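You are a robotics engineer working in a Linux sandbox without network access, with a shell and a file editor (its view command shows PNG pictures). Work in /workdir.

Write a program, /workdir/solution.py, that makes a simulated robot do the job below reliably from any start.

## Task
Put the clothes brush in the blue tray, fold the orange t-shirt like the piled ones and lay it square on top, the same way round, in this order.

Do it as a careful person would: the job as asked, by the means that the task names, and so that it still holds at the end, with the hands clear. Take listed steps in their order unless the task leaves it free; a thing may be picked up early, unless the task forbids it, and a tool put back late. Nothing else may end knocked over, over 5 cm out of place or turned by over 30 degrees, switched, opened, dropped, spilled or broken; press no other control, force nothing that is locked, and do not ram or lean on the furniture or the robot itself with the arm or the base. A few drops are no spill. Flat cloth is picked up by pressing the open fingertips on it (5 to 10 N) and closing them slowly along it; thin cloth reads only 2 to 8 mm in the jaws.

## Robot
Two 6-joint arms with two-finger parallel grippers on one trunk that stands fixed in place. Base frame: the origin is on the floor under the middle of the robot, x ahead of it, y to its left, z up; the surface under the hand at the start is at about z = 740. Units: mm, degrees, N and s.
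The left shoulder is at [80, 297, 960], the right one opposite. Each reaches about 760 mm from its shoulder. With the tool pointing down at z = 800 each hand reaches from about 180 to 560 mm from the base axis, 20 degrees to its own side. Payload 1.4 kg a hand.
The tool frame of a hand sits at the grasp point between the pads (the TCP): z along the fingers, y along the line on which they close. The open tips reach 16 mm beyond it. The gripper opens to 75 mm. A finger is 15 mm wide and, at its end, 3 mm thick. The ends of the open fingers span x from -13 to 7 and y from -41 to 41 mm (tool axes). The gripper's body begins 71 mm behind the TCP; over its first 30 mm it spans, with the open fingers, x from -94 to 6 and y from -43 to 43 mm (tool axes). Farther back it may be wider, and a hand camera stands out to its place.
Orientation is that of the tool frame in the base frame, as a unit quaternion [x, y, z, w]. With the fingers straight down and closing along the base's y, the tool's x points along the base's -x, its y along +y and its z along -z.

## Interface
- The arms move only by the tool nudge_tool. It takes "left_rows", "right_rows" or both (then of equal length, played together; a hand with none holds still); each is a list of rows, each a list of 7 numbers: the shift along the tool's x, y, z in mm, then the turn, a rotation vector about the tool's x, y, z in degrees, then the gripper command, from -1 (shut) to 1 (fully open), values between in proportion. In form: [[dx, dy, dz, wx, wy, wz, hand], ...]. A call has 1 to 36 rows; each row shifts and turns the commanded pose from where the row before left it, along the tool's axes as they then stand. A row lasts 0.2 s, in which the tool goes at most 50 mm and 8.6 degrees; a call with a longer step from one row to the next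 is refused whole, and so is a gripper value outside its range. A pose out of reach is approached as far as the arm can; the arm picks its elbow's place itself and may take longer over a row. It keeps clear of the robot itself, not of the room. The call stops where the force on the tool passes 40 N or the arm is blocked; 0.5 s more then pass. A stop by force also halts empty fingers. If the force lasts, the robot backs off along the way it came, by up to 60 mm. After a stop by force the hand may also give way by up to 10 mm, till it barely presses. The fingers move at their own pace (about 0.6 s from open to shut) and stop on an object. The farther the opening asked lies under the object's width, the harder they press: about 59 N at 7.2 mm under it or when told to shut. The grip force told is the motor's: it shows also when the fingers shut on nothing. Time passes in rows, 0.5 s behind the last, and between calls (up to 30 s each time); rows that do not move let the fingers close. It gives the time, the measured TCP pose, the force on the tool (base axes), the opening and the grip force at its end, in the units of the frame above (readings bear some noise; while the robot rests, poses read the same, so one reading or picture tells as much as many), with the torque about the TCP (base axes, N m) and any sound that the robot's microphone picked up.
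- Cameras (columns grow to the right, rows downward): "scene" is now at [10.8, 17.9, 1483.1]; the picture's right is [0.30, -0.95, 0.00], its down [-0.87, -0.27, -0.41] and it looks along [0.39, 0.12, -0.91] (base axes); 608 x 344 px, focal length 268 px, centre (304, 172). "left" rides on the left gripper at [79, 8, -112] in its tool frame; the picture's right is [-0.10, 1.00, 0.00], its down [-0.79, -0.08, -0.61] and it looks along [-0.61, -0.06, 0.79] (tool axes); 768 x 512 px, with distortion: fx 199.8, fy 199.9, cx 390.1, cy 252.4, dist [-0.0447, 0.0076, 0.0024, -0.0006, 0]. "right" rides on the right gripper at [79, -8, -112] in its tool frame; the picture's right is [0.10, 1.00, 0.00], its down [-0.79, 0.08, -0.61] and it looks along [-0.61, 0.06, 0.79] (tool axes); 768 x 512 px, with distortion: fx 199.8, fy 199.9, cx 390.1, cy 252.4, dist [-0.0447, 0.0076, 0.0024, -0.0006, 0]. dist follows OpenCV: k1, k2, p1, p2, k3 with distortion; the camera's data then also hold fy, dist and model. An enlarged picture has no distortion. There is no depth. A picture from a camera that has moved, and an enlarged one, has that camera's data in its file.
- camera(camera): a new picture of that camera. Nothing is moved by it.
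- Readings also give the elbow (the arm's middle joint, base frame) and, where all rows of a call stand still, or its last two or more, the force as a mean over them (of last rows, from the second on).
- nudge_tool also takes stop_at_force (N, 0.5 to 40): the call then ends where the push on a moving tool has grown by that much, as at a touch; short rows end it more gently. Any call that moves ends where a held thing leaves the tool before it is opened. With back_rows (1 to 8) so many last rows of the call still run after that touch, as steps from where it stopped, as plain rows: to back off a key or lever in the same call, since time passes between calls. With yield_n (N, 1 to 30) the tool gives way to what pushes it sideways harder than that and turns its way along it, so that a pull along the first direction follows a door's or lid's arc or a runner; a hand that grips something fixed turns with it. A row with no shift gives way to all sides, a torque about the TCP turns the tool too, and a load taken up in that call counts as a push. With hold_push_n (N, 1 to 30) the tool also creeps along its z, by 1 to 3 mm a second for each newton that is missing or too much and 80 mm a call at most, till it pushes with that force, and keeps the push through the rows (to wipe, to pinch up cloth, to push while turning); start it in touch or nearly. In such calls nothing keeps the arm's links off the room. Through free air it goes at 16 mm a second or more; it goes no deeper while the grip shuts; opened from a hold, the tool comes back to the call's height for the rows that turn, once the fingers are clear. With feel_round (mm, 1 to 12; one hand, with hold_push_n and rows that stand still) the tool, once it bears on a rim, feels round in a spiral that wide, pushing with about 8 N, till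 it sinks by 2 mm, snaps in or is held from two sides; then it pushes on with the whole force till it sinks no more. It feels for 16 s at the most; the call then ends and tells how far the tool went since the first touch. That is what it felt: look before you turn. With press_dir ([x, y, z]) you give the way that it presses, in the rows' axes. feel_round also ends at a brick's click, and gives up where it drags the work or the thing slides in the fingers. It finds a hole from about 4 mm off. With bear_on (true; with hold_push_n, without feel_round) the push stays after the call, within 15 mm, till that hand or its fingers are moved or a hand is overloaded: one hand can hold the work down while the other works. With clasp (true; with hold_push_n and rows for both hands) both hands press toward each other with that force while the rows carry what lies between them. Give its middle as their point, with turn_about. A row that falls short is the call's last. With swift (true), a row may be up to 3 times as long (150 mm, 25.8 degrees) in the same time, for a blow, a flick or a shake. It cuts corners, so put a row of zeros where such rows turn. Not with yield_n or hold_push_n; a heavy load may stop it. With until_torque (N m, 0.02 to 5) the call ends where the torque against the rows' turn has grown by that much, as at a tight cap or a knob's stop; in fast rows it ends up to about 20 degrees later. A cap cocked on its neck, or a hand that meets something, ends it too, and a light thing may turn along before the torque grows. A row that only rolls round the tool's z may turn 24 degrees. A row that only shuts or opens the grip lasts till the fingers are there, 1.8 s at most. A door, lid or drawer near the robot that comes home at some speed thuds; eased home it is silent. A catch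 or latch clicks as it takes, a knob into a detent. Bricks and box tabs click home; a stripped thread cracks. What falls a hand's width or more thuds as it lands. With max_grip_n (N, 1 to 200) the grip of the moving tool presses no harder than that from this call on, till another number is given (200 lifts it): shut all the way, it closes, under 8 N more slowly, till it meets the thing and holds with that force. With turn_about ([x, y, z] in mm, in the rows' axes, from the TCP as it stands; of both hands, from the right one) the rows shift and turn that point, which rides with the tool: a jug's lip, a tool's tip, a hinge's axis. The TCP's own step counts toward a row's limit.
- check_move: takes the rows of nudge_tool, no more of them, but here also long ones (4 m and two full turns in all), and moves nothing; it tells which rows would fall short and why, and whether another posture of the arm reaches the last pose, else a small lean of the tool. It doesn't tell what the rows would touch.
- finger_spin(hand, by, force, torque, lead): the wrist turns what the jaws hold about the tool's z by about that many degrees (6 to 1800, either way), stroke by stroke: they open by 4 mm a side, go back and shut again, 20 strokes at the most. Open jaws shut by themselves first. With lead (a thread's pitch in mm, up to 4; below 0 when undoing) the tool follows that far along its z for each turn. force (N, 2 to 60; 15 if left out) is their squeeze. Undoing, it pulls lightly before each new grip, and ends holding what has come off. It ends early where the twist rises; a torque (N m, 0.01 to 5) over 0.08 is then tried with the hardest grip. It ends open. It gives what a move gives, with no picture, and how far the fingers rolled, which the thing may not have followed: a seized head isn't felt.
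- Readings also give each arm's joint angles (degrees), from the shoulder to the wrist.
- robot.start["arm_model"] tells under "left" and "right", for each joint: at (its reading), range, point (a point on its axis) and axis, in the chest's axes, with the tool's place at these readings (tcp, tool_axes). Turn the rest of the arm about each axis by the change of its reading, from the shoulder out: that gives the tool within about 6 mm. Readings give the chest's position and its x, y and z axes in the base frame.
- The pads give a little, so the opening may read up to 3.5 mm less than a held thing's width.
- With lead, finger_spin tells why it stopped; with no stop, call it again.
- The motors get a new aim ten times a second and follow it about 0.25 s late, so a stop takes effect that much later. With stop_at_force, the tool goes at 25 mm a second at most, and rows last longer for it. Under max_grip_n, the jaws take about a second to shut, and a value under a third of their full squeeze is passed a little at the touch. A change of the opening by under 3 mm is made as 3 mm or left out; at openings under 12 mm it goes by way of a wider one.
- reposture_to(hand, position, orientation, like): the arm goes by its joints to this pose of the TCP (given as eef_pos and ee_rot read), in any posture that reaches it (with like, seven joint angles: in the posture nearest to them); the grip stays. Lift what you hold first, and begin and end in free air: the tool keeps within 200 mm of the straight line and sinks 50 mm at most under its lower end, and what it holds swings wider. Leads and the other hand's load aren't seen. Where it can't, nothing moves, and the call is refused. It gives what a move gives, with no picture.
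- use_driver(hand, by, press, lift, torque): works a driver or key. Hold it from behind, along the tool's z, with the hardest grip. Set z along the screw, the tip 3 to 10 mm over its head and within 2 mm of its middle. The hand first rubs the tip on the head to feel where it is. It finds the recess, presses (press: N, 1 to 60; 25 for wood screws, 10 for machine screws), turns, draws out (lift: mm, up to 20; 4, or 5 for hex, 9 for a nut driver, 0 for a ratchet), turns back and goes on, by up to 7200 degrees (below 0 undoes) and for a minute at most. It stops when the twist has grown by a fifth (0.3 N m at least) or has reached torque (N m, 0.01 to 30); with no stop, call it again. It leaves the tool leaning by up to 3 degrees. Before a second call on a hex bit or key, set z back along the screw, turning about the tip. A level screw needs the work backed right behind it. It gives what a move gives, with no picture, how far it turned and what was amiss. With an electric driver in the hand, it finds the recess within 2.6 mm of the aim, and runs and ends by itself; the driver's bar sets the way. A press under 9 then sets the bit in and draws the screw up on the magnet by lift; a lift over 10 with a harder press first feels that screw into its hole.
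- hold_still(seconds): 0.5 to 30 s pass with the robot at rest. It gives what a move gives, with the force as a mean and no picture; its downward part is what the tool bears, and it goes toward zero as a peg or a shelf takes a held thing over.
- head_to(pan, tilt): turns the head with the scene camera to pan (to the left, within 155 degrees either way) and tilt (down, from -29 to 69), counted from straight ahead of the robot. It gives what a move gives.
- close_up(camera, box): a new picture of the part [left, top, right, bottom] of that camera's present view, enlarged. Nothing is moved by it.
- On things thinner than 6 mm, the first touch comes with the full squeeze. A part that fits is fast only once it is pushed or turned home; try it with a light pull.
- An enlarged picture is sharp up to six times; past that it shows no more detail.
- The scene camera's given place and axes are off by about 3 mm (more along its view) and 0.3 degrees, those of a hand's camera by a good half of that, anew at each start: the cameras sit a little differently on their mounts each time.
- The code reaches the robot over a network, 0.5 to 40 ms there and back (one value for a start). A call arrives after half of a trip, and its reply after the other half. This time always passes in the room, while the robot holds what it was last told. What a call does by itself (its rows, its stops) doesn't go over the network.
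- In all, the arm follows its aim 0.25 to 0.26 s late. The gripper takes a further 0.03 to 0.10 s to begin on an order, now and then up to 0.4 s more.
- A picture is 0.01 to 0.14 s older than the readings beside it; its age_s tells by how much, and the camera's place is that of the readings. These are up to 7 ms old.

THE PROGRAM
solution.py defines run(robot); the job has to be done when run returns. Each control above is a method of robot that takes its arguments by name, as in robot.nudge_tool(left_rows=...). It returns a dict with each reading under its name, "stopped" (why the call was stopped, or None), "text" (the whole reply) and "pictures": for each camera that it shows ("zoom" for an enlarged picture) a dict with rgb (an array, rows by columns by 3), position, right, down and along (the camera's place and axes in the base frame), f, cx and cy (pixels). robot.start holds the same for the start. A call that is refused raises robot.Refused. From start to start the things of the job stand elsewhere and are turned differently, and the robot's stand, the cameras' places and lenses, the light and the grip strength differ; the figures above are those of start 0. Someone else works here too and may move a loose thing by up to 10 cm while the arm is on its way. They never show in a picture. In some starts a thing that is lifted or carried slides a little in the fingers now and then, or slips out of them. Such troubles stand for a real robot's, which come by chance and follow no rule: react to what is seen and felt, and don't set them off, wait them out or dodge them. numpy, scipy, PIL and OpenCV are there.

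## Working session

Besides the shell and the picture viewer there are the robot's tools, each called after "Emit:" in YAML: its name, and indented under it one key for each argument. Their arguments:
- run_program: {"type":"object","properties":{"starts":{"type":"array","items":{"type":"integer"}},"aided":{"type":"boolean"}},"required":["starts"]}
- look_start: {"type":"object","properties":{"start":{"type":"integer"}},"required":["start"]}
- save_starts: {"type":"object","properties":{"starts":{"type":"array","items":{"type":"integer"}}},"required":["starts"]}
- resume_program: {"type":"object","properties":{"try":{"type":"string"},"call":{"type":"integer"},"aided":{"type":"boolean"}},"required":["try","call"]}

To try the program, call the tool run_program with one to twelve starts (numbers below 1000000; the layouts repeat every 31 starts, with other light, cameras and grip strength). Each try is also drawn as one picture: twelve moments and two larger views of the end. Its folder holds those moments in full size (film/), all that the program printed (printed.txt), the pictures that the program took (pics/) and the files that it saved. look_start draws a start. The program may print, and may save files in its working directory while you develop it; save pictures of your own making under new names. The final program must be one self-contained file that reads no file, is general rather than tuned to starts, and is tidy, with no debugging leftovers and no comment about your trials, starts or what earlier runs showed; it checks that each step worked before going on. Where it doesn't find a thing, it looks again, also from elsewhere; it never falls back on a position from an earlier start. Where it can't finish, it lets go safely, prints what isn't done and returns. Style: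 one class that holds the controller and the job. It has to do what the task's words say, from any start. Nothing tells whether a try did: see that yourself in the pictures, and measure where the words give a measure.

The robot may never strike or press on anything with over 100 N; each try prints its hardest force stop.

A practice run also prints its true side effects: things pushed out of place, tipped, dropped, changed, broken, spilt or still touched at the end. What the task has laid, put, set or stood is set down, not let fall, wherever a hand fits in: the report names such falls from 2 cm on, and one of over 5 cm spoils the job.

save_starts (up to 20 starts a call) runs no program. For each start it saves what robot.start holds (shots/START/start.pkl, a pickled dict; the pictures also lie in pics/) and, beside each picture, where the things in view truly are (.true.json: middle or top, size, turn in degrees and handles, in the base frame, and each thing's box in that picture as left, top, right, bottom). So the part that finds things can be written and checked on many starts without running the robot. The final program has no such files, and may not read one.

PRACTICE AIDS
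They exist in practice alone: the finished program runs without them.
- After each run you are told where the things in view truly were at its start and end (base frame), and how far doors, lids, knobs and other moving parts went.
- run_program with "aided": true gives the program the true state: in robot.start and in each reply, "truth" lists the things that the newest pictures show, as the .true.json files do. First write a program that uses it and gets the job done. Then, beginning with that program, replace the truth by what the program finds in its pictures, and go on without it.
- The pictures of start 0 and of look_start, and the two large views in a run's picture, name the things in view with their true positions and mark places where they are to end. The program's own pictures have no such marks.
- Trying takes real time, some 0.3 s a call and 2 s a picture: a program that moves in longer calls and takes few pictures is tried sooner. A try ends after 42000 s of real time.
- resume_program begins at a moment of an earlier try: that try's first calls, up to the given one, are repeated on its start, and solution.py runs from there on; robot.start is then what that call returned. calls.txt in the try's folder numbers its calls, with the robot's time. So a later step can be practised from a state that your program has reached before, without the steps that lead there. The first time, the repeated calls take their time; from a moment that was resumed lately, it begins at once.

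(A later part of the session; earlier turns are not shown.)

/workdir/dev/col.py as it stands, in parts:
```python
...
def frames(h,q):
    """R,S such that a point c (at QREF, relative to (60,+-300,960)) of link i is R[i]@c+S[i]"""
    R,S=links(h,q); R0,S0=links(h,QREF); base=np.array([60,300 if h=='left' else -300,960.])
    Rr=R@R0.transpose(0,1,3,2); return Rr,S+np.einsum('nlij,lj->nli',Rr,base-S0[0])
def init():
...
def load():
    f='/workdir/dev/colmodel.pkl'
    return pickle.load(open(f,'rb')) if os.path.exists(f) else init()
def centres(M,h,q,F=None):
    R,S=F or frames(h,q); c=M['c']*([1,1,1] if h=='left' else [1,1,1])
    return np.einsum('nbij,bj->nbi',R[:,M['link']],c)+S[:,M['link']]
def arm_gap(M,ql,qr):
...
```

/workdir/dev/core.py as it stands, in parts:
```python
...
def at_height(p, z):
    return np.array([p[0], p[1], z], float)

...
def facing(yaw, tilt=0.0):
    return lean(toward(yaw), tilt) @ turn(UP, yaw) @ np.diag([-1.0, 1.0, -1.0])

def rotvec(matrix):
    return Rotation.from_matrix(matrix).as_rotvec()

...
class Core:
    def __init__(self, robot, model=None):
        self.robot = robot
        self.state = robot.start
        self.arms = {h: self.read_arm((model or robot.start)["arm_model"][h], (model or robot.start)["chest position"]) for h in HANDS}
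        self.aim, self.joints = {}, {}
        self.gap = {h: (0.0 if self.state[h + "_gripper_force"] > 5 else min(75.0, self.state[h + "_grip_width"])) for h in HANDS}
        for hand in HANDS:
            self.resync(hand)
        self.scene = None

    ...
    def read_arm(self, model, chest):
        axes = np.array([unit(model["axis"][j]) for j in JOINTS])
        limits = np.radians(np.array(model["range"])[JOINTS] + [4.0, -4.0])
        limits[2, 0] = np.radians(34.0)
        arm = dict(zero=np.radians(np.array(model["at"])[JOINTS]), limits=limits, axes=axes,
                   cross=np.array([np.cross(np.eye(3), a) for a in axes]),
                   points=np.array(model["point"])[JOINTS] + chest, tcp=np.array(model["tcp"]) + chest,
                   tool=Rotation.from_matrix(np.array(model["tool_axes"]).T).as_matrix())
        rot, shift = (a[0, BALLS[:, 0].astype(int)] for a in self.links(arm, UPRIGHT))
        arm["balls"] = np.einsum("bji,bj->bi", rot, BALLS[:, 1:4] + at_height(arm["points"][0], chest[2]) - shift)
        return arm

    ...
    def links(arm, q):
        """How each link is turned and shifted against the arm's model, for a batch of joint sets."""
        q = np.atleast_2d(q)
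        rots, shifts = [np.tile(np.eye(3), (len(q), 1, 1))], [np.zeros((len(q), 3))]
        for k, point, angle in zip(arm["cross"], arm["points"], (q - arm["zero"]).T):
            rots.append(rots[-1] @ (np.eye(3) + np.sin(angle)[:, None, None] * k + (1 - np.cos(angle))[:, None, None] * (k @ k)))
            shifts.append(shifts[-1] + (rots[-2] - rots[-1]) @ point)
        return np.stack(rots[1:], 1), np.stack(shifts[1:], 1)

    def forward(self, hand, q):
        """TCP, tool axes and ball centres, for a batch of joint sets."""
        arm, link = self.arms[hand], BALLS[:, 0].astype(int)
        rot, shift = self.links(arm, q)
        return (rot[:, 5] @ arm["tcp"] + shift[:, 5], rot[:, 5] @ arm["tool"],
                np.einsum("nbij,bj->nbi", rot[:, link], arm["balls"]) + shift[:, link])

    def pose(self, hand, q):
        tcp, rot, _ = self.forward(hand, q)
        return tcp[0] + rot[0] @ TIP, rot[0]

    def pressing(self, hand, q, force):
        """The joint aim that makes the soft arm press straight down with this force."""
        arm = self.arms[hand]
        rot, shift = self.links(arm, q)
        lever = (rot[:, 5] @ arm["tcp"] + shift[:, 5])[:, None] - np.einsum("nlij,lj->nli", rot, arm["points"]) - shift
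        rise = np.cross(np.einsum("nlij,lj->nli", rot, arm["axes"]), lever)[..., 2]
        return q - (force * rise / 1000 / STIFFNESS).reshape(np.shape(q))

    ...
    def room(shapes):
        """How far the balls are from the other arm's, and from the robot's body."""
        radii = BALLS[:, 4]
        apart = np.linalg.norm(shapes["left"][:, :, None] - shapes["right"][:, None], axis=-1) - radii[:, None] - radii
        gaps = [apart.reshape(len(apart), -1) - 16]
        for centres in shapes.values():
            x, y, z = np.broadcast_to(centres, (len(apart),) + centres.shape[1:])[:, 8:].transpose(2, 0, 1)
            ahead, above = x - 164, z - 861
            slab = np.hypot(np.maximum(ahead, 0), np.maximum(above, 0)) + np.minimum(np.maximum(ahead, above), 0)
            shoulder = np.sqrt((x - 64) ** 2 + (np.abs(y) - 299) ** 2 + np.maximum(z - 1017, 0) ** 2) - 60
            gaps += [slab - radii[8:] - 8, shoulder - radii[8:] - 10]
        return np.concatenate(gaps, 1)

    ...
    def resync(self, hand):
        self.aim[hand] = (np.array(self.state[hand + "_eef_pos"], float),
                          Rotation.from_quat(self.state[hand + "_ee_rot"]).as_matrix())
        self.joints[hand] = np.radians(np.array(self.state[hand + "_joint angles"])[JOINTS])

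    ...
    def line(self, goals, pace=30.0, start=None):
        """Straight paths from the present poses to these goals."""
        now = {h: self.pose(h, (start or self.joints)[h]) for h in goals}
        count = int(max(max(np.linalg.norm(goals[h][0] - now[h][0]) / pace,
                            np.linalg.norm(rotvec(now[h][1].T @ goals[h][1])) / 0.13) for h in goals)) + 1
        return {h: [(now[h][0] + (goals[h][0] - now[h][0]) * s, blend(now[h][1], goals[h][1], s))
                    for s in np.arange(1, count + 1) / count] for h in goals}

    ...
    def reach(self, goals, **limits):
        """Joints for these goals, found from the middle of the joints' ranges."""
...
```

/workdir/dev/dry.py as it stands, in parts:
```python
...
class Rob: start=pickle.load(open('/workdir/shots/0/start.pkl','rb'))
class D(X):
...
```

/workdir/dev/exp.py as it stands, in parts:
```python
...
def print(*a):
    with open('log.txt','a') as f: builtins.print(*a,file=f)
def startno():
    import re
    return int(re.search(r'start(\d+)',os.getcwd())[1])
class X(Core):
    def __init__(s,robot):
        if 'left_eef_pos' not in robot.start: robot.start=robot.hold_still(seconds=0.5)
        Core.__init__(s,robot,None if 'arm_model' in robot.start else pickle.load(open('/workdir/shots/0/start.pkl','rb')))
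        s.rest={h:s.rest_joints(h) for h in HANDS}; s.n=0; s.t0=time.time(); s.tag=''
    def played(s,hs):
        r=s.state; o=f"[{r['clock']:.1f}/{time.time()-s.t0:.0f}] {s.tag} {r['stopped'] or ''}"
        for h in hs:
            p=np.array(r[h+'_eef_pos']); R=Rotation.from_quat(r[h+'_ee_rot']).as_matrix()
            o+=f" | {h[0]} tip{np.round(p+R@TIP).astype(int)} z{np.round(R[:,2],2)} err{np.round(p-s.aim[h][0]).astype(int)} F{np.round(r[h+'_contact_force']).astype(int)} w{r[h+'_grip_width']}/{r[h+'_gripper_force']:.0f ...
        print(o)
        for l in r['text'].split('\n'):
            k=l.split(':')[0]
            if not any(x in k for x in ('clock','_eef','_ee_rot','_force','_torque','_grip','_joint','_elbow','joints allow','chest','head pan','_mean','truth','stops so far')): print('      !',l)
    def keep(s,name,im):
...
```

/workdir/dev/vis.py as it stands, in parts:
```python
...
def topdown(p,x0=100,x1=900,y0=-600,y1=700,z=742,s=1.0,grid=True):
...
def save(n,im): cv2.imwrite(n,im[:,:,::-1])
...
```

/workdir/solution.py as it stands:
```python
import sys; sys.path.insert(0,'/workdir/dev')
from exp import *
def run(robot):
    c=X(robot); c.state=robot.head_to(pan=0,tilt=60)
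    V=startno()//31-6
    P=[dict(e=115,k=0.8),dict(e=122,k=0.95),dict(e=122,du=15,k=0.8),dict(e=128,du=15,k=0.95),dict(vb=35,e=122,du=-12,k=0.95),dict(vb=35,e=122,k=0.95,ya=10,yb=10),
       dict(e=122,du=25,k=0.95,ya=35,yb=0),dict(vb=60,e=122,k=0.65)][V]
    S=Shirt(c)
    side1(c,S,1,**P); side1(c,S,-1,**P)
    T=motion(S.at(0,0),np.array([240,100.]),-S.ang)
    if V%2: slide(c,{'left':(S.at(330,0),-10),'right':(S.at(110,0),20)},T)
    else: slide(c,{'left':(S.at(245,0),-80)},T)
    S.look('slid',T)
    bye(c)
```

View /workdir/start0/pics/000_scene.png

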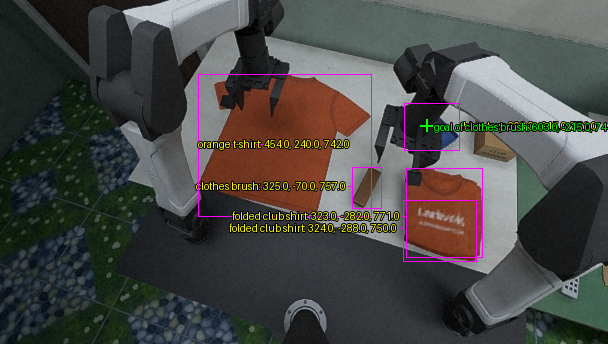

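```bash
cd /workdir; cat shots/0/pics/000_scene.true.json; ls runs/017_start92 runs/018_start433; cat runs/017_start92/log.txt | cut -c1-260; tail -20 runs/017_start92/printed.txt; cat runs/018_start433/calls.txt | tail -30
```

```text
{"time_s": 0.0, "things": [{"name": "clothes brush", "centre": [325.0, -70.0, 757.0], "size": [124.0, 40.0, 34.0], "yaw": 168.0, "tilt": 0, "foot_top_z": [740.0, 774.0], "box": [352, 167, 381, 208]}, {"name": "tee tray", "top": [603.0, -215.0, 744.0], "size": [179.0, 89.0], "yaw": -129.0}, {"name": "orange t-shirt", "centre": [454.0, 240.0, 742.0], "corners": [[595.0, -27.0, 743.0], [567.0, 521.0, 743.0], [185.0, 409.0, 743.0], [204.0, 45.0, 742.0]], "top_z": 747.0, "own_corners": [[204.0, 45.0, 742.0], [185.0, 409.0, 743.0], [567.0, 521.0, 743.0], [595.0, -27.0, 743.0]], "lies_open": 1.0, "neck": [678.0, 252.0, 742.0], "box": [198, 74, 371, 216]}, {"name": "folded club shirt", "centre": [323.0, -282.0, 771.0], "size": [215.0, 244.0, 21.0], "yaw": -86.0, "tilt": 0, "foot_top_z": [761.0, 781.0], "box": [406, 168, 482, 257]}, {"name": "folded club shirt", "centre": [324.0, -288.0, 750.0], "size": [215.0, 244.0, 21.0], "yaw": -89.0, "tilt": 0, "foot_top_z": [738.0, 762.0], "box": [403, 200, 476, 261]}, {"name": "blue tray", "centre": [603.0, -215.0, 751.0], "size": [185.0, 95.0, 22.0], "yaw": -129.0, "tilt": 0, "foot_top_z": [740.0, 762.0], "box": [404, 103, 459, 150]}, {"name": "paper tape roll", "centre": [224.0, 560.0, 752.0], "size": [68.0, 68.0, 25.0], "yaw": -90.0, "tilt": 0, "foot_top_z": [740.0, 765.0]}]}runs/017_start92:
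calls.txt
film
film.png
log.txt
pics
printed.txt
solution.py
x01_a.png
x02_b.png
x03_hang.png
x04_above.png
x05_laid.png

runs/018_start433:
calls.txt
film
film.png
log.txt
pics
printed.txt
solution.py
x01_flat.png
x02_hem.png
x03_sleeve.png
x04_hem.png
x05_sleeve.png
x06_slid.png
box 424 81 len 271 wid 207 ang 148.5 fill 0.897
[128.4/4] over  | l tip[426  79 813] z[ 0.02 -0.02 -1.  ] err[ 1 -3  9] F[0 0 1] w74.5/0
[129.8/17] down  | l tip[421  81 751] z[-0. -0. -1.] err[ 2 -3  7] F[-5  4  2] w74.5/0
[133.3/71] twist  | l tip[385  44 750] z[-0.01  0.02 -1.  ] err[-1  0  6] F[1 0 2] w74.5/0
[134.6/86] up  | l tip[385  44 826] z[-0.    0.01 -1.  ] err[-5  3 -8] F[-4  4 -1] w74.5/0
[138.0/88] park  | l tip[313 559 942] z[ 0.15  0.1  -0.98] err[ 3 -1 -3] F[4 3 2] w74.5/0
box 394 45 len 272 wid 208 ang -155.9 fill 0.893
   pinch left [465. 167. 745.] miss 0.0 q [  9.  37. 114.   5.  59. -50.] dR [0. 0. 0.]
   pinch right [542.  19. 745.] miss 0.2 q [ 39.  77.  34.  54. 119.  62.] dR [-30. -29.  38.]
[143.1/92] over  | l tip[468 166 809] z[ 0.27 -0.55 -0.79] err[ 2 -1  9] F[0 1 2] w44.5/0 | r tip[537  20 806] z[ 0.53 -0.23 -0.82] err[-4  1  6] F[-1 -2  2] w44.9/0
[144.6/106] down  | l tip[466 165 752] z[ 0.26 -0.56 -0.79] err[23 -9 29] F[0 2 9] w44.5/0 | r tip[537  22 750] z[ 0.51 -0.24 -0.83] err[16 16 44] F[ 3  5 10] w44.9/0
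[151.8/214] close  | l tip[464 160 752] z[ 0.25 -0.58 -0.77] err[ 22 -14  29] F[0 1 8] w7.3/11 | r tip[535  20 750] z[ 0.5  -0.25 -0.83] err[14 14 44] F[-1  1  9] w7.8/15
held [7.3, 7.8]
[156.0/269] lift  | l tip[ 409  140 1021] z[ 0.24 -0.57 -0.79] err[-1 -3 -7] F[ 0  0 -2] w6.9/9 | r tip[ 481    0 1015] z[ 0.59 -0.14 -0.8 ] err[ -5   5 -13] F[-3 -3 -3] w7.3/14
[160.4/312] carry  | l tip[ 456 -221 1037] z[ 0.18 -0.85 -0.5 ] err[-7  1  9] F[-3  3 -1] w6.7/8 | r tip[ 449 -381 1025] z[ 0.29 -0.45 -0.84] err[-2  7 -3] F[1 1 0] w7.1/12
[166.5/399] lay  | l tip[ 230 -216  810] z[-0.06 -0.63 -0.77] err[  4 -10   6] F[ 4 -3  1] w6.7/8 | r tip[ 214 -370  804] z[ 0.16 -0.41 -0.9 ] err[-1  2  1] F[-2  1  0] w7.1/13
held [6.7, 7.1]
[168.3/430] open  | l tip[ 233 -219  811] z[-0.05 -0.64 -0.76] err[  1 -56 -89] F[0 0 0] w34.6/0 | r tip[ 211 -370  804] z[ 0.14 -0.42 -0.9 ] err[   6  -27 -104] F[-2  0  1] w35.3/0
      ! left hand out of reach, approached as far as the arm can: row 1 (row 1: the arm can't take that pose from this posture; short by 0.0 mm and 3.0 degrees)
[174.9/463] park  | l tip[302 569 929] z[ 0.13  0.09 -0.99] err[ -8   9 -16] F[ 0  0 -2] w74.8/0 | r tip[ 310 -561  947] z[ 0.13 -0.11 -0.99] err[0 0 2] F[-3  5 -2] w75.0/0
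[178.6/466] bye  | l tip[324 343 951] z[ 0. -0. -1.] err[-6 13 -9] F[1 2 0] w74.8/0 | r tip[331 -19 963] z[ 0.01  0.03 -1.  ] err[1 1 3] F[3 2 2] w75.0/0
11 21.5 s close_up
12 23.9 s nudge_tool
13 25.4 s nudge_tool
14 27.3 s nudge_tool
15 30.6 s nudge_tool
16 32.6 s nudge_tool
17 35.7 s nudge_tool
18 35.7 s close_up
19 39.5 s nudge_tool
20 41.0 s nudge_tool
21 42.9 s nudge_tool
22 44.8 s nudge_tool
23 46.5 s nudge_tool
24 48.9 s nudge_tool
25 48.9 s close_up
26 54.0 s nudge_tool
27 55.5 s nudge_tool
28 57.5 s nudge_tool
29 60.8 s nudge_tool
30 63.6 s nudge_tool
31 66.0 s nudge_tool
32 66.0 s close_up
33 73.0 s nudge_tool
34 74.4 s nudge_tool
35 77.5 s nudge_tool
36 78.9 s nudge_tool
37 84.0 s nudge_tool
38 84.0 s close_up
39 87.8 s nudge_tool
40 89.7 s head_to
```

```bash
cd /workdir; rm -f dev/tmp/*; cp runs/017_start92/x*.png dev/tmp/; python3 dev/mont.py dev/tmp 4 400; cat dev/mont.py
```

```text
dev/tmp 5
import sys,glob,cv2,numpy as np
d=sys.argv[1]; cols=int(sys.argv[2]) if len(sys.argv)>2 else 3; w=int(sys.argv[3]) if len(sys.argv)>3 else 500
pat=sys.argv[4] if len(sys.argv)>4 else 'x*.png'
if d=='last': d=sorted(glob.glob('/workdir/runs/*'))[-1]
fs=sorted(glob.glob(d+'/'+pat)); ims=[]
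for f in fs:
    im=cv2.imread(f); im=cv2.resize(im,(w,int(im.shape[0]*w/im.shape[1])),interpolation=cv2.INTER_AREA); cv2.putText(im,f.split('/')[-1][:-4],(4,im.shape[0]-6),0,0.5,(0,255,255),1); ims.append(im)
rows=[]
for i in range(0,len(ims),cols):
    r=ims[i:i+cols]; h=max(a.shape[0] for a in r); r=[np.pad(a,((0,h-a.shape[0]),(0,0),(0,0))) for a in r]+[np.zeros((h,w,3),np.uint8)]*(cols-len(r)); rows.append(np.hstack(r))
cv2.imwrite('/workdir/dev/t.png',np.vstack(rows)); print(d,len(fs))
```

View /workdir/dev/t.png

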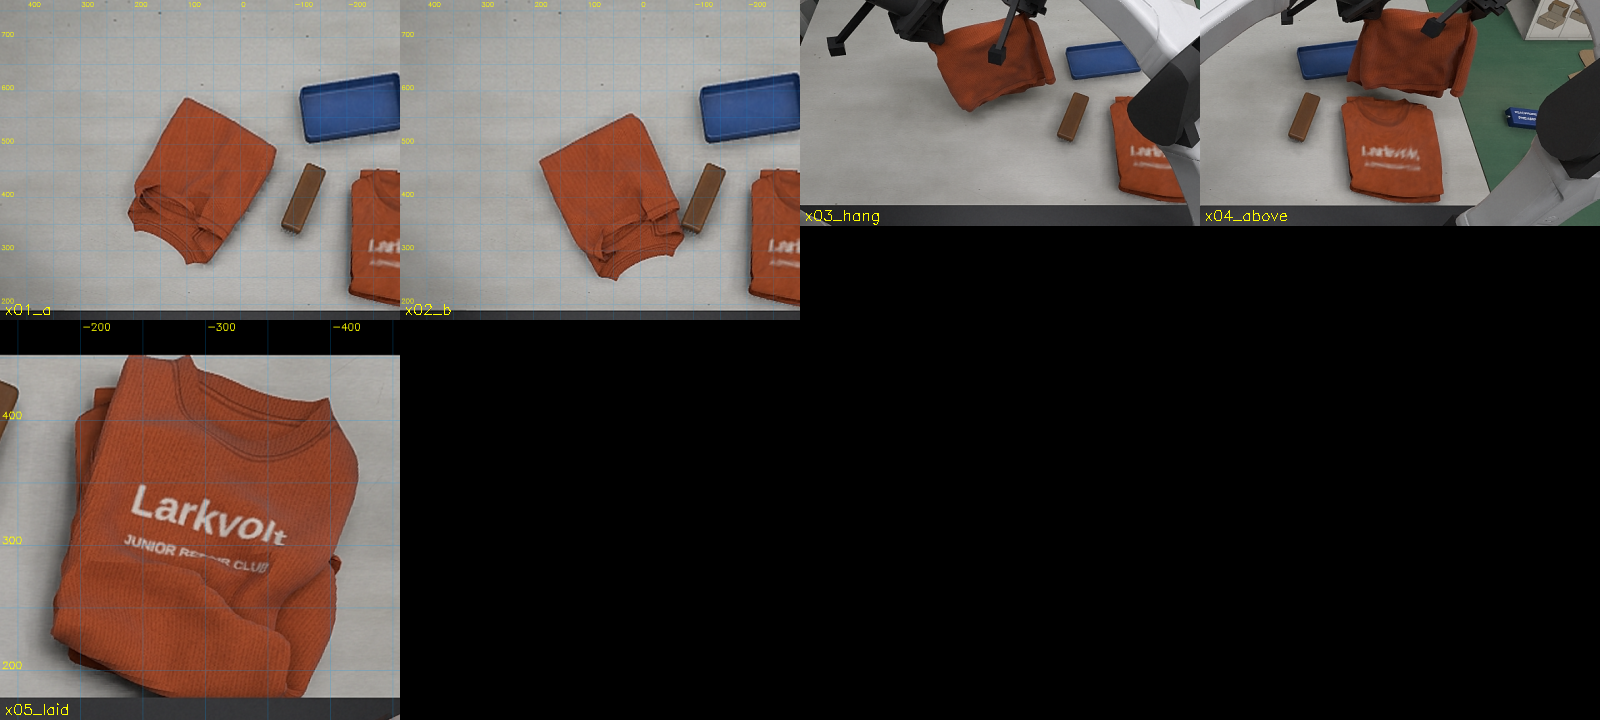

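```bash
cd /workdir/dev; cat > tmp_tray.py <<'E'
from dry import *
import json
c=D(Rob()); print(np.degrees(c.arms['right']['limits']).round().tolist(), c.arms['right']['points'][0])
for n in range(31):
    T={}
    for f in ('scene','left','right'):
        for t in json.load(open(f'../shots/{n}/pics/000_{f}.true.json'))['things']: T.setdefault(t['name'],t)
    b,t=T.get('clothes brush'),T.get('blue tray')
    if t is None: print(n,'no tray',list(T)); continue
    o=f"{n} brush {b['centre'][:2]} {b['yaw']} {b['size']} tray {t['centre'][:2]} {t['yaw']}"
    best=[]
    for pitch in (0,25,45):
      for off in (0,):
        for yaw in (t['yaw'],t['yaw']+180):
            for sg in (1,-1):
                R=facing(yaw,sg*pitch); P=at_height(t['centre'],756)
                q=c.reach({'right':(P,R)}); p,r=c.pose('right',q['right'])
                best.append((round(np.degrees(np.linalg.norm(rotvec(r@R.T)))),round(float(np.linalg.norm(p-P))),round(yaw),sg*pitch))
    print(o,round(np.hypot(t['centre'][0]-60,t['centre'][1]+297)),sorted(b for b in best if b[3]==0)[0],sorted(best)[0])
E
python3 tmp_tray.py
```

```text
(no output)
```

```bash
cd /workdir/dev; cat log.txt | cut -c1-200; rm log.txt
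```

```text
[[-144.0, 169.0], [-84.0, 114.0], [34.0, 171.0], [-84.0, 84.0], [6.0, 174.0], [-114.0, 114.0]] [  60.  -300.1  919.2]
0 brush [325.0, -70.0] 168.0 [124.0, 40.0, 34.0] tray [603.0, -215.0] -129.0 549 (12, 0, 51, 0) (0, 0, 51, 25)
1 brush [270.0, -142.0] -10.0 [124.0, 40.0, 34.0] tray [542.0, -237.0] -95.0 486 (0, 0, -95, 0) (0, 0, -95, -45)
2 brush [413.0, -229.0] -29.0 [124.0, 40.0, 34.0] tray [602.0, -343.0] -57.0 544 (10, 0, -57, 0) (0, 0, -57, 25)
3 brush [233.0, -166.0] 8.0 [124.0, 40.0, 34.0] tray [600.0, -259.0] -84.0 541 (4, 0, -84, 0) (4, 0, -84, 0)
4 brush [381.0, -35.0] -47.0 [124.0, 40.0, 34.0] tray [636.0, -230.0] -93.0 580 (11, 0, -93, 0) (9, 0, 87, 45)
5 brush [395.0, -33.0] 177.0 [124.0, 40.0, 34.0] tray [640.0, -183.0] -87.0 591 (14, 0, -87, 0) (12, 0, 93, 45)
6 brush [371.0, -77.0] -11.0 [124.0, 40.0, 34.0] tray [705.0, -185.0] -68.0 655 (28, 0, 112, 0) (23, 0, -68, 45)
7 brush [299.0, -67.0] -25.0 [124.0, 40.0, 34.0] tray [603.0, -201.0] -108.0 551 (2, 0, -108, 0) (0, 0, -108, -45)
8 brush [395.0, -131.0] -5.0 [124.0, 40.0, 34.0] tray [581.0, -311.0] -95.0 521 (1, 0, -95, 0) (1, 0, -95, -25)
9 brush [415.0, -200.0] -17.0 [124.0, 40.0, 34.0] tray [617.0, -274.0] -105.0 557 (5, 0, -105, 0) (1, 0, -105, -45)
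10 brush [348.0, -11.0] 12.0 [124.0, 40.0, 34.0] tray [599.0, -212.0] -114.0 546 (5, 0, -114, 0) (0, 0, -114, -45)
11 brush [251.0, -50.0] -2.0 [124.0, 40.0, 34.0] tray [611.0, -224.0] -123.0 556 (13, 0, 57, 0) (0, 0, 57, 25)
12 brush [362.0, -49.0] 12.0 [124.0, 40.0, 34.0] tray [700.0, -183.0] -103.0 650 (25, 0, -103, 0) (15, 0, 77, 45)
13 brush [342.0, -4.0] -3.0 [124.0, 40.0, 34.0] tray [624.0, -212.0] -85.0 570 (10, 0, -85, 0) (9, 0, 95, 25)
14 brush [355.0, 24.0] 30.0 [124.0, 40.0, 34.0] tray [627.0, -171.0] -95.0 581 (10, 0, -95, 0) (4, 0, 85, 45)
15 brush [300.0, -65.0] -31.0 [124.0, 40.0, 34.0] tray [612.0, -261.0] -103.0 553 (4, 0, -103, 0) (1, 0, -103, -45)
16 brush [456.0, -222.0] -4.0 [124.0, 40.0, 34.0] tray [609.0, -375.0] -94.0 555 (6, 0, 86, 0) (6, 0, -94, 25)
17 brush [397.0, -96.0] -2.0 [124.0, 40.0, 34.0] tray [530.0, -252.0] -93.0 472 (0, 0, -93, 0) (0, 0, -93, -45)
18 brush [426.0, -173.0] -28.0 [124.0, 40.0, 34.0] tray [612.0, -322.0] -96.0 553 (6, 0, -96, 0) (6, 0, -96, 0)
19 brush [316.0, -85.0] -172.0 [124.0, 40.0, 34.0] tray [542.0, -168.0] -74.0 499 (0, 0, -74, 0) (0, 0, -74, 0)
20 brush [322.0, -185.0] -36.0 [124.0, 40.0, 34.0] tray [550.0, -260.0] -90.0 491 (0, 0, -90, 0) (0, 0, -90, -25)
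21 brush [333.0, -129.0] -9.0 [124.0, 40.0, 34.0] tray [589.0, -308.0] -95.0 529 (1, 0, -95, 0) (1, 0, -95, 0)
22 brush [345.0, -53.0] 24.0 [124.0, 40.0, 34.0] tray [548.0, -186.0] -93.0 500 (0, 0, -93, 0) (0, 0, -93, -45)
23 no tray ['clothes brush', 'tee tray', 'orange t-shirt', 'folded club shirt', 'remote', 'preamp', 'mailer left inner wall', 'mailer left wall top', 'paper tape roll']
24 brush [405.0, 44.0] 11.0 [124.0, 40.0, 34.0] tray [627.0, -124.0] -91.0 593 (12, 0, -91, 0) (6, 0, 89, 45)
25 brush [297.0, -68.0] 3.0 [124.0, 40.0, 34.0] tray [550.0, -153.0] -104.0 511 (2, 0, -104, 0) (0, 0, -104, -45)
26 no tray ['clothes brush', 'tee tray', 'orange t-shirt', 'folded club shirt', 'paper tape roll']
27 brush [264.0, -2.0] -3.0 [124.0, 40.0, 34.0] tray [558.0, -204.0] -64.0 507 (0, 0, 116, 0) (0, 0, -64, 25)
28 no tray ['clothes brush', 'tee tray', 'orange t-shirt', 'remote', 'preamp', 'folded club shirt', 'mailer left inner wall', 'mailer left wall top', 'badge carton', 'mailer left outer wall', 'mailer 
29 brush [300.0, -107.0] -39.0 [124.0, 40.0, 34.0] tray [624.0, -210.0] -104.0 571 (7, 0, -104, 0) (1, 0, -104, -45)
30 brush [388.0, -111.0] -23.0 [124.0, 40.0, 34.0] tray [562.0, -202.0] -82.0 511 (1, 0, -82, 0) (1, 0, -82, -25)
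```

```bash
cd /workdir; grep -h -E '!|moved|frame' runs/018_start433/log.txt | cut -c1-260; grep -h '!' runs/018_start216/log.txt | cut -c1-260; rm -f dev/tmp/*; cp runs/018_start433/x*.png dev/tmp/; python3 dev/mont.py dev/tmp 3 500
```

```text
frame [210. 222.] 1.5 tips {1: array([366.38999577, 259.6705914 ]), -1: array([ 370.1537995 , -259.59411353])} neck 470.9042882402016
hem moved [-6.  7.] O [204. 234.] ang 0.3 L [104 108 114 116 132 235 219 168 113] R [183 182 182 182 181 239 275 202 131]
sleeve moved [-1.  1.] O [203. 233.] ang 0.8 L [105 108 114 115 113 112 110 111  94] R [182 182 182 183 181 238 271 202 119]
      ! left hand out of reach, approached as far as the arm can: row 7 (row 7: the arm would meet the robot's body; short by 10.0 mm and 3.0 degrees)
hem moved [-8. -3.] O [195. 229.] ang 1.1 L [104 108 114 115 113 113 110 107 107] R [ 94  97 100 121 187 243 217 157  98]
sleeve moved [-4. -1.] O [191. 231.] ang 0.3 L [103 105 113 116 116 114 111 107 105] R [96 98 97 97 97 96 95 97 97]
slid moved [  46. -116.] O [238. 120.] ang -0.7 L [105 109 115 116 112 111 110 107 109] R [ 95  99 102 103 100  96  94  94  93]
      ! left hand out of reach, approached as far as the arm can: row 8 (row 8: the arm would meet the robot's body; short by 10.0 mm and 3.0 degrees)
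dev/tmp 6
```

View /workdir/dev/t.png

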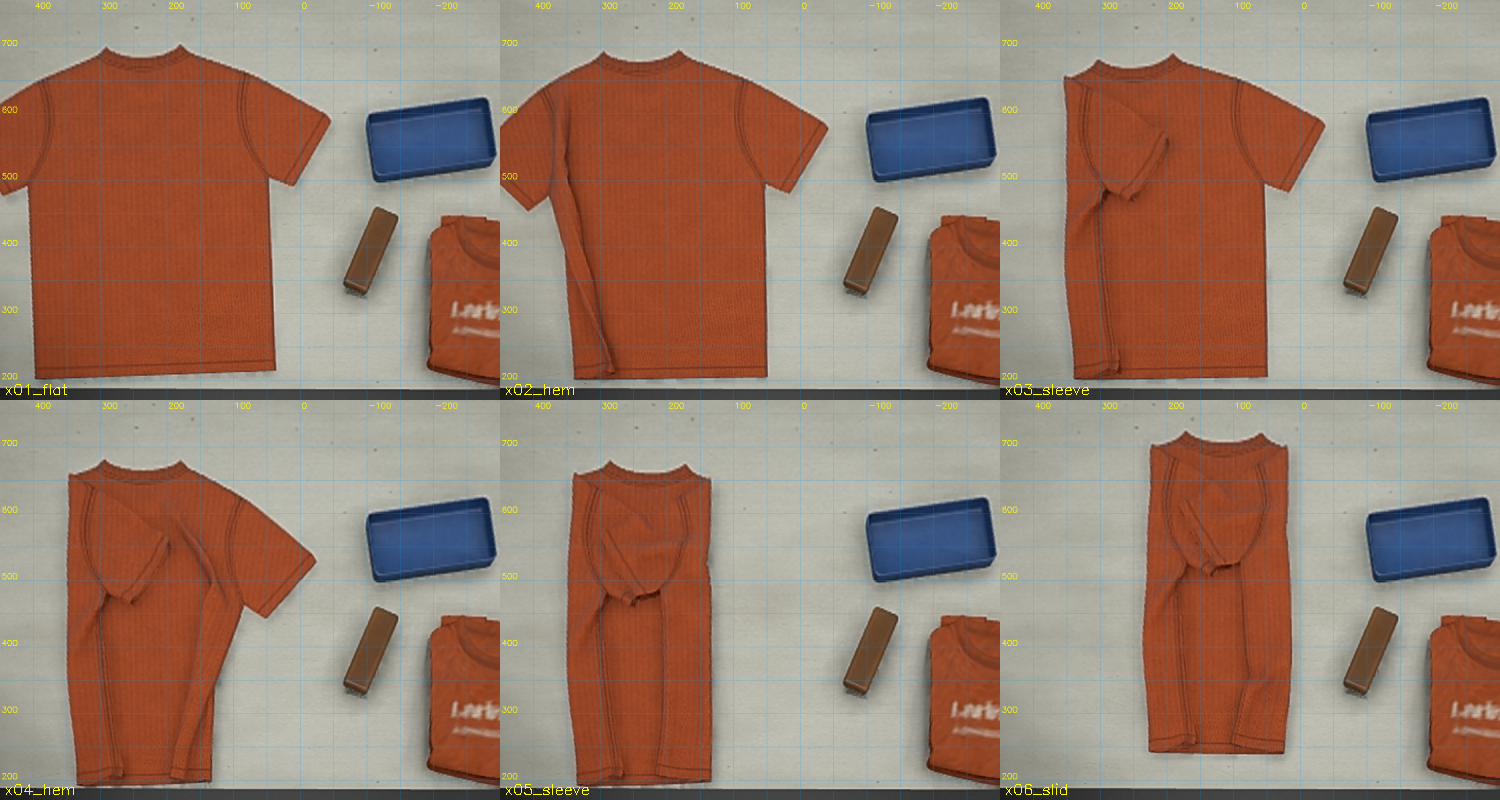

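```bash
cd /workdir; cat runs/015_start92/solution.py | tail -12; ls runs/015_start92; rm -f dev/tmp/*; for s in 30 61 92 123 154 185; do for f in runs/015_start$s/x*lifted.png $(ls runs/015_start$s/x*.png | tail -1); do cp $f dev/tmp/x$(basename $f | cut -c5-6)_$(printf %03d $s).png; done; grep -h -E 'collar|held|box' runs/015_start$s/log.txt | tr '\n' ' '; echo; done; python3 dev/mont.py dev/tmp 4 420
```

```text
from exp import *
def run(robot):
    c=X(robot); c.state=robot.head_to(pan=0,tilt=60)
    V=startno()//31
    P=[dict(),dict(edge=(112,122)),dict(k=0.95),dict(k=0.65),dict(cuff=0.45),dict(slack=0,hem_u=14)][V]
    K=c.look('flat')[0]; O,U,W=flat_frame(K)
    U=side_fold(c,K,-1,U,goal=(228,110),**P)
    K=c.look('first')[0]
    U=side_fold(c,K,1,U,**P)
    K=c.look('second')[0]
    half_fold(c,K,grip=('across','side','diag')[V%3])
    c.look('half')
calls.txt
film
film.png
log.txt
pics
printed.txt
solution.py
x01_flat.png
x02_first.png
x03_second.png
x04_lifted.png
x05_half.png
frame [200. 216.] 2.1 cuff 0.2 held [2.6, 3.1] frame [205. 102.] 6.2 cuff 0.2 held [2.8, 0.0] held [0.0, 2.6] 
frame [200. 216.] 2.3 cuff 0.2 held [2.6, 2.8] frame [203.  95.] 6.7 cuff 0.2 held [23.9, 24.1] held [2.9, 3.8] collar expected 301.75 seen 352.716991327869 
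frame [207. 209.] 2.2 cuff 0.2 held [4.6, 0.0] frame [229. 141.] 0.2 cuff 0.2 held [2.9, 3.8] held [2.9, 2.5] collar expected 301.75 seen 369.53276796126295 
frame [197. 213.] 2.6 cuff 0.2 held [2.8, 0.0] frame [218. 150.] 0.6 cuff 0.2 held [1.8, 1.8] held [3.0, 7.2] 
frame [196. 213.] 2.3 cuff 0.45 held [2.6, 0.0] frame [215. 136.] 1.3 cuff 0.45 held [2.6, 1.7] held [2.0, 3.2] collar expected 301.75 seen 359.41194380034864 
frame [198. 210.] 2.3 cuff 0.2 held [2.7, 0.0] frame [227. 135.] 1.0 cuff 0.2 held [2.7, 2.0] held [2.3, 2.7] collar expected 301.75 seen 351.16520368294715 
dev/tmp 12
```

View /workdir/dev/t.png

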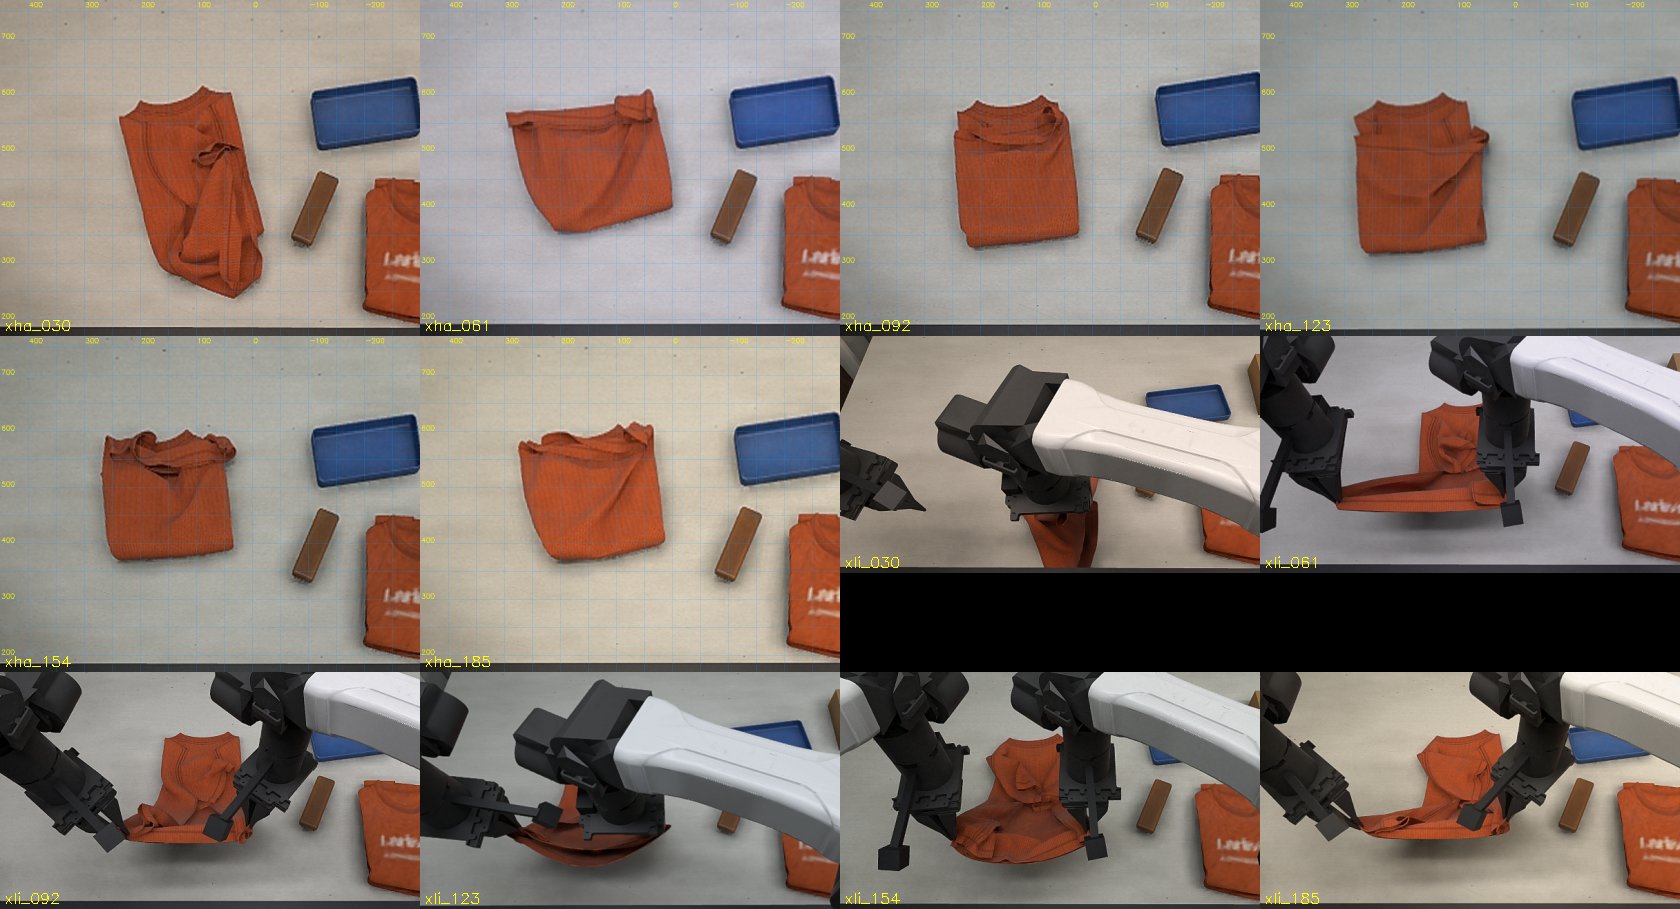

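```bash
cd /workdir/dev; cat > job.py <<'E'
"""Puts the clothes brush in the tray, folds the t-shirt and lays it on the pile.

The shirt lies face down. Its sides are folded in and its hem is laid on its collar. The package is then
turned round on the table, picked up by its fold and laid on the pile, which turns it face up.
Lengths are in mm and angles in degrees, save the joints' angles. Places on the shirt are (u, v):
u runs from the middle of the hem to the collar, v to the left of that line.
"""
import re

import cv2
import numpy as np
from scipy.spatial import cKDTree
from scipy.spatial.transform import Rotation

HANDS = ("left", "right")
UP = np.array([0.0, 0.0, 1.0])
TABLE = 740.0
PILE_TOP = TABLE + 41
BRUSH_SIZE, TRAY_SIZE, FOLDED_SIZE = (124, 40), (185, 95), (244, 215)
MAP_X, MAP_Y = (150, 880), (-680, 700)
VIEWS = ((0, 60), (-20, 55), (20, 55), (0, 48))

TIP = np.array([-3.0, 0.0, 16.0])
JOINTS = [0, 1, 3, 4, 5, 6]
STIFFNESS = np.array([80.0, 80.0, 80.0, 20.0, 20.0, 20.0])
# Balls that wrap an arm at the joint angles UPRIGHT: link, then x, y, z from the shoulder, then radius.
UPRIGHT = np.radians([0, 0, 90, 90, 90, 0])
BALLS = np.array([[1, 20, 0, 0, 58], [1, 20, 0, 120, 42], [1, 15, 0, 241, 57], [2, 44, 36, 315, 52],
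                  [2, 44, -36, 315, 52], [2, 116, 0, 328, 40], [2, 166, 0, 328, 38], [2, 214, 0, 332, 42],
                  [3, 265, 0, 317, 52], [3, 326, 0, 255, 43], [4, 270, 0, 255, 35], [5, 267, 0, 225, 33],
                  [5, 130, 0, 202, 10], [5, 170, 0, 200, 3], [5, 225, 0, 84, 18], [5, 219, 38, 140, 4],
                  [5, 219, -38, 140, 4], [5, 308, 32, 140, 7], [5, 308, -32, 140, 7]], float)
# The corners of a gripper's body and camera, in its tool frame.
CORNERS = np.array([[6, 43, -71], [6, -43, -71], [-94, 43, -71], [-94, -43, -71],
                    [104, 20, -100], [104, -20, -100], [75, 20, -88], [75, -20, -88]], float)


def unit(v):
    return np.asarray(v, float) / np.linalg.norm(v)


def at_height(p, z):
    return np.array([p[0], p[1], z], float)


def left_of(d):
    return np.array([-d[1], d[0]])


def heading(d):
    return np.degrees(np.arctan2(d[1], d[0]))


def toward(degrees):
    return np.array([np.cos(np.radians(degrees)), np.sin(np.radians(degrees))])


def wrapped(degrees, period=360):
    return (degrees + period / 2) % period - period / 2


def turn(axis, degrees):
    return Rotation.from_rotvec(unit(axis) * np.radians(degrees)).as_matrix()


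def lean(direction, degrees):
    """The rotation that swings downward fingers out in this level direction."""
    return turn([direction[1], -direction[0], 0.0], degrees)


def facing(yaw, tilt=0.0):
    """Fingers down, closing across the heading yaw, and swung out along it by tilt."""
    return lean(toward(yaw), tilt) @ turn(UP, yaw) @ np.diag([-1.0, 1.0, -1.0])


def rotvec(matrix):
    return Rotation.from_matrix(matrix).as_rotvec()


def blend(a, b, share):
    return a @ Rotation.from_rotvec(rotvec(a.T @ b) * share).as_matrix()


def frame(origin, degrees):
    """A frame on the table, as a 3 x 3 matrix."""
    return np.array([[*toward(degrees), 0], [*toward(degrees + 90), 0], [*origin, 1]]).T


def placed(f, points):
    return np.asarray(points, float) @ f[:2, :2].T + f[:2, 2]


def local(f, points):
    return (np.asarray(points, float) - f[:2, 2]) @ f[:2, :2]


def bearing(f):
    return heading(f[:2, 0])


def by_hand(goals):
    return {hand: [g[hand] for g in goals] for hand in goals[0]}


def orange(red, green, blue):
    return (green < 0.62 * red) & (blue < 0.46 * red) & (red > 0.15)


def brown(red, green, blue):
    return (green > 0.6 * red) & (green < 0.86 * red) & (blue < 0.72 * red) & (red > 0.12) & (red < 0.7)


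def bluish(red, green, blue):
    return (blue > 1.45 * red) & (blue > 1.2 * green) & (blue > 0.1)


def outlines(mask, least):
    """The outlines of the patches in a view from above, as points on the table."""
    mask = cv2.morphologyEx(mask.astype(np.uint8), cv2.MORPH_OPEN, np.ones((5, 5), np.uint8))
    found = cv2.findContours(mask, cv2.RETR_EXTERNAL, cv2.CHAIN_APPROX_NONE)[0]
    return [c[:, 0, ::-1] + np.array([MAP_X[0], MAP_Y[0]], float) for c in found if cv2.contourArea(c) > least]


def filled(outline):
    mask = np.zeros((MAP_X[1] - MAP_X[0], MAP_Y[1] - MAP_Y[0]), np.uint8)
    return cv2.fillPoly(mask, [np.round(outline - [MAP_X[0], MAP_Y[0]])[:, ::-1].astype(np.int32)], 1)


def area(outline):
    return cv2.contourArea(outline.astype(np.float32))


def box_of(outline, along=None):
    """The tightest rectangle: its frame, length and width. It runs nearest to along, or else the long way."""
    centre, size, angle = cv2.minAreaRect(outline.astype(np.float32))
    if along is None:
        along = wrapped(angle + 90 * (size[0] < size[1]), 180)
    f = frame(centre, along + wrapped(angle - along, 90))
    return (f, *np.ptp(local(f, outline), axis=0))


def outermost(outline, direction, inset):
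    """The point farthest in this direction that lies at least inset inside the outline."""
    inside = np.argwhere(cv2.distanceTransform(filled(outline), cv2.DIST_L2, 5) >= inset) + [MAP_X[0], MAP_Y[0]]
    return inside[np.argmax(inside @ direction)].astype(float)


def normals(outline):
    along = np.roll(outline, -6, 0) - np.roll(outline, 6, 0)
    return np.c_[-along[:, 1], along[:, 0]] / (np.linalg.norm(along, axis=1)[:, None] + 1e-9)


def register(old, new, motion):
    """Refines the rigid motion that takes the unchanged stretches of the old outline onto the new one."""
    tree, old_normals, new_normals = cKDTree(new), normals(old), normals(new)
    for limit in np.r_[np.linspace(40, 4, 20), [4] * 5]:
        points = placed(motion, old)
        distance, nearest = tree.query(points)
        alike = np.sum(old_normals @ motion[:2, :2].T * new_normals[nearest], 1) > 0.9
        use = (distance < limit) & alike & (points[:, 0] > 195)
        if use.sum() < 30:
            break
        centre, normal = points[use].mean(0), new_normals[nearest[use]]
        arm = points[use] - centre
        slope = np.c_[normal, (arm[:, 0] * normal[:, 1] - arm[:, 1] * normal[:, 0]) / 200]
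        gap = np.sum((new[nearest[use]] - points[use]) * normal, 1)
        step = np.linalg.solve(slope.T @ slope + 2 * np.eye(3), slope.T @ gap)
        motion = frame(centre + step[:2], np.degrees(step[2] / 200)) @ frame(-centre, 0) @ motion
    return motion


class Halt(Exception):
    """The job cannot be finished."""


class Setback(Exception):
    """One attempt at a step has failed."""


class ShirtFolder:
    def __init__(self, robot):
        self.robot, self.state = robot, robot.start
        self.arms = {h: self.read_arm(robot.start["arm_model"][h], robot.start["chest position"]) for h in HANDS}
        self.aim, self.joints, self.astray, self.gap = {}, {}, set(), dict.fromkeys(HANDS, 75.0)
        self.view = self.scene = self.shirt = self.outline = self.front = None
        self.things = {}
        for hand in HANDS:
            self.read_pose(hand)
        self.rest = {h: self.solve({h: (np.array([310.0, side * 560.0, 945.0]), facing(side * 35, 10))}, self.joints)[h]
                     for h, side in zip(HANDS, (1, -1))}

    # ------------------------------------------------------------------ kinematics

    def read_arm(self, model, chest):
        axes = np.array([unit(model["axis"][j]) for j in JOINTS])
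        limits = np.radians(np.array(model["range"])[JOINTS] + [4.0, -4.0])
        limits[2, 0] = np.radians(34.0)
        arm = dict(zero=np.radians(np.array(model["at"])[JOINTS]), limits=limits, axes=axes,
                   cross=np.array([np.cross(np.eye(3), a) for a in axes]),
                   points=np.array(model["point"])[JOINTS] + chest, tcp=np.array(model["tcp"]) + chest,
                   tool=Rotation.from_matrix(np.array(model["tool_axes"]).T).as_matrix())
        rot, shift = (a[0, BALLS[:, 0].astype(int)] for a in self.links(arm, UPRIGHT))
        arm["balls"] = np.einsum("bji,bj->bi", rot, BALLS[:, 1:4] + at_height(arm["points"][0], chest[2]) - shift)
        return arm

    def shoulder(self, hand):
        return self.arms[hand]["points"][0, :2]

    @staticmethod
    def links(arm, q):
        """How each link is turned and shifted against the arm's model, for a batch of joint sets."""
        q = np.atleast_2d(q)
        rots, shifts = [np.tile(np.eye(3), (len(q), 1, 1))], [np.zeros((len(q), 3))]
        for k, point, angle in zip(arm["cross"], arm["points"], (q - arm["zero"]).T[..., None, None]):
            rots.append(rots[-1] @ (np.eye(3) + np.sin(angle) * k + (1 - np.cos(angle)) * (k @ k)))
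            shifts.append(shifts[-1] + (rots[-2] - rots[-1]) @ point)
        return np.stack(rots[1:], 1), np.stack(shifts[1:], 1)

    def forward(self, hand, q):
        """TCP, tool axes and ball centres, for a batch of joint sets."""
        arm, link = self.arms[hand], BALLS[:, 0].astype(int)
        rot, shift = self.links(arm, q)
        return (rot[:, 5] @ arm["tcp"] + shift[:, 5], rot[:, 5] @ arm["tool"],
                np.einsum("nbij,bj->nbi", rot[:, link], arm["balls"]) + shift[:, link])

    def pose(self, hand, q):
        """Fingertip place and tool axes at these joints."""
        tcp, rot, _ = self.forward(hand, q)
        return tcp[0] + rot[0] @ TIP, rot[0]

    def pressing(self, hand, q, force):
        """The joint aim that makes the soft arm press straight down with this force."""
        arm = self.arms[hand]
        rot, shift = self.links(arm, q)
        tcp = rot[:, 5] @ arm["tcp"] + shift[:, 5]
        lever = tcp[:, None] - np.einsum("nlij,lj->nli", rot, arm["points"]) - shift
        rise = np.cross(np.einsum("nlij,lj->nli", rot, arm["axes"]), lever)[..., 2]
        return q - (force * rise / 1000 / STIFFNESS).reshape(np.shape(q))

    @staticmethod
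    def room(shapes):
        """How far the balls are from the other arm's, and from the robot's body."""
        radii = BALLS[:, 4]
        apart = np.linalg.norm(shapes["left"][:, :, None] - shapes["right"][:, None], axis=-1) - radii[:, None] - radii
        gaps = [apart.reshape(len(apart), -1) - 16]
        for centres in shapes.values():
            x, y, z = np.broadcast_to(centres, (len(apart),) + centres.shape[1:])[:, 8:].transpose(2, 0, 1)
            ahead, above = x - 164, z - 861
            chest = np.hypot(np.maximum(ahead, 0), np.maximum(above, 0)) + np.minimum(np.maximum(ahead, above), 0)
            shoulder = np.sqrt((x - 64) ** 2 + (np.abs(y) - 299) ** 2 + np.maximum(z - 1017, 0) ** 2) - 60
            gaps += [chest - radii[8:] - 12, shoulder - radii[8:] - 14]
        return np.concatenate(gaps, 1)

    def ground(self, points):
        """The height of the table under these points, with the pile and the tray on it."""
        height = np.full(points.shape[:-1], TABLE)
        for name, size in (("pile", FOLDED_SIZE), ("tray", TRAY_SIZE)):
            if name in self.things:
                beyond = (np.abs(local(self.things[name], points[..., :2])) - np.array(size) / 2).max(-1)
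                height = np.maximum(height, PILE_TOP - np.maximum(beyond - 15, 0))
        return height

    def solve(self, goals, start, force=0.0, level=False, margin=0.0):
        """Joints that bring each hand's fingertips to its goal, with the tool turned as near to the wish as can be.

        With level, both fingertips stay at one height; with force, the arm also keeps clear while it presses.
        """
        hands = list(goals)
        before = q = np.concatenate([start[h] for h in hands])
        low, high = np.concatenate([self.arms[h]["limits"] for h in hands]).T
        idle = {h: self.forward(h, start[h])[2] for h in HANDS}

        def misfit(batch):
            shapes, pressed = dict(idle), dict(idle)
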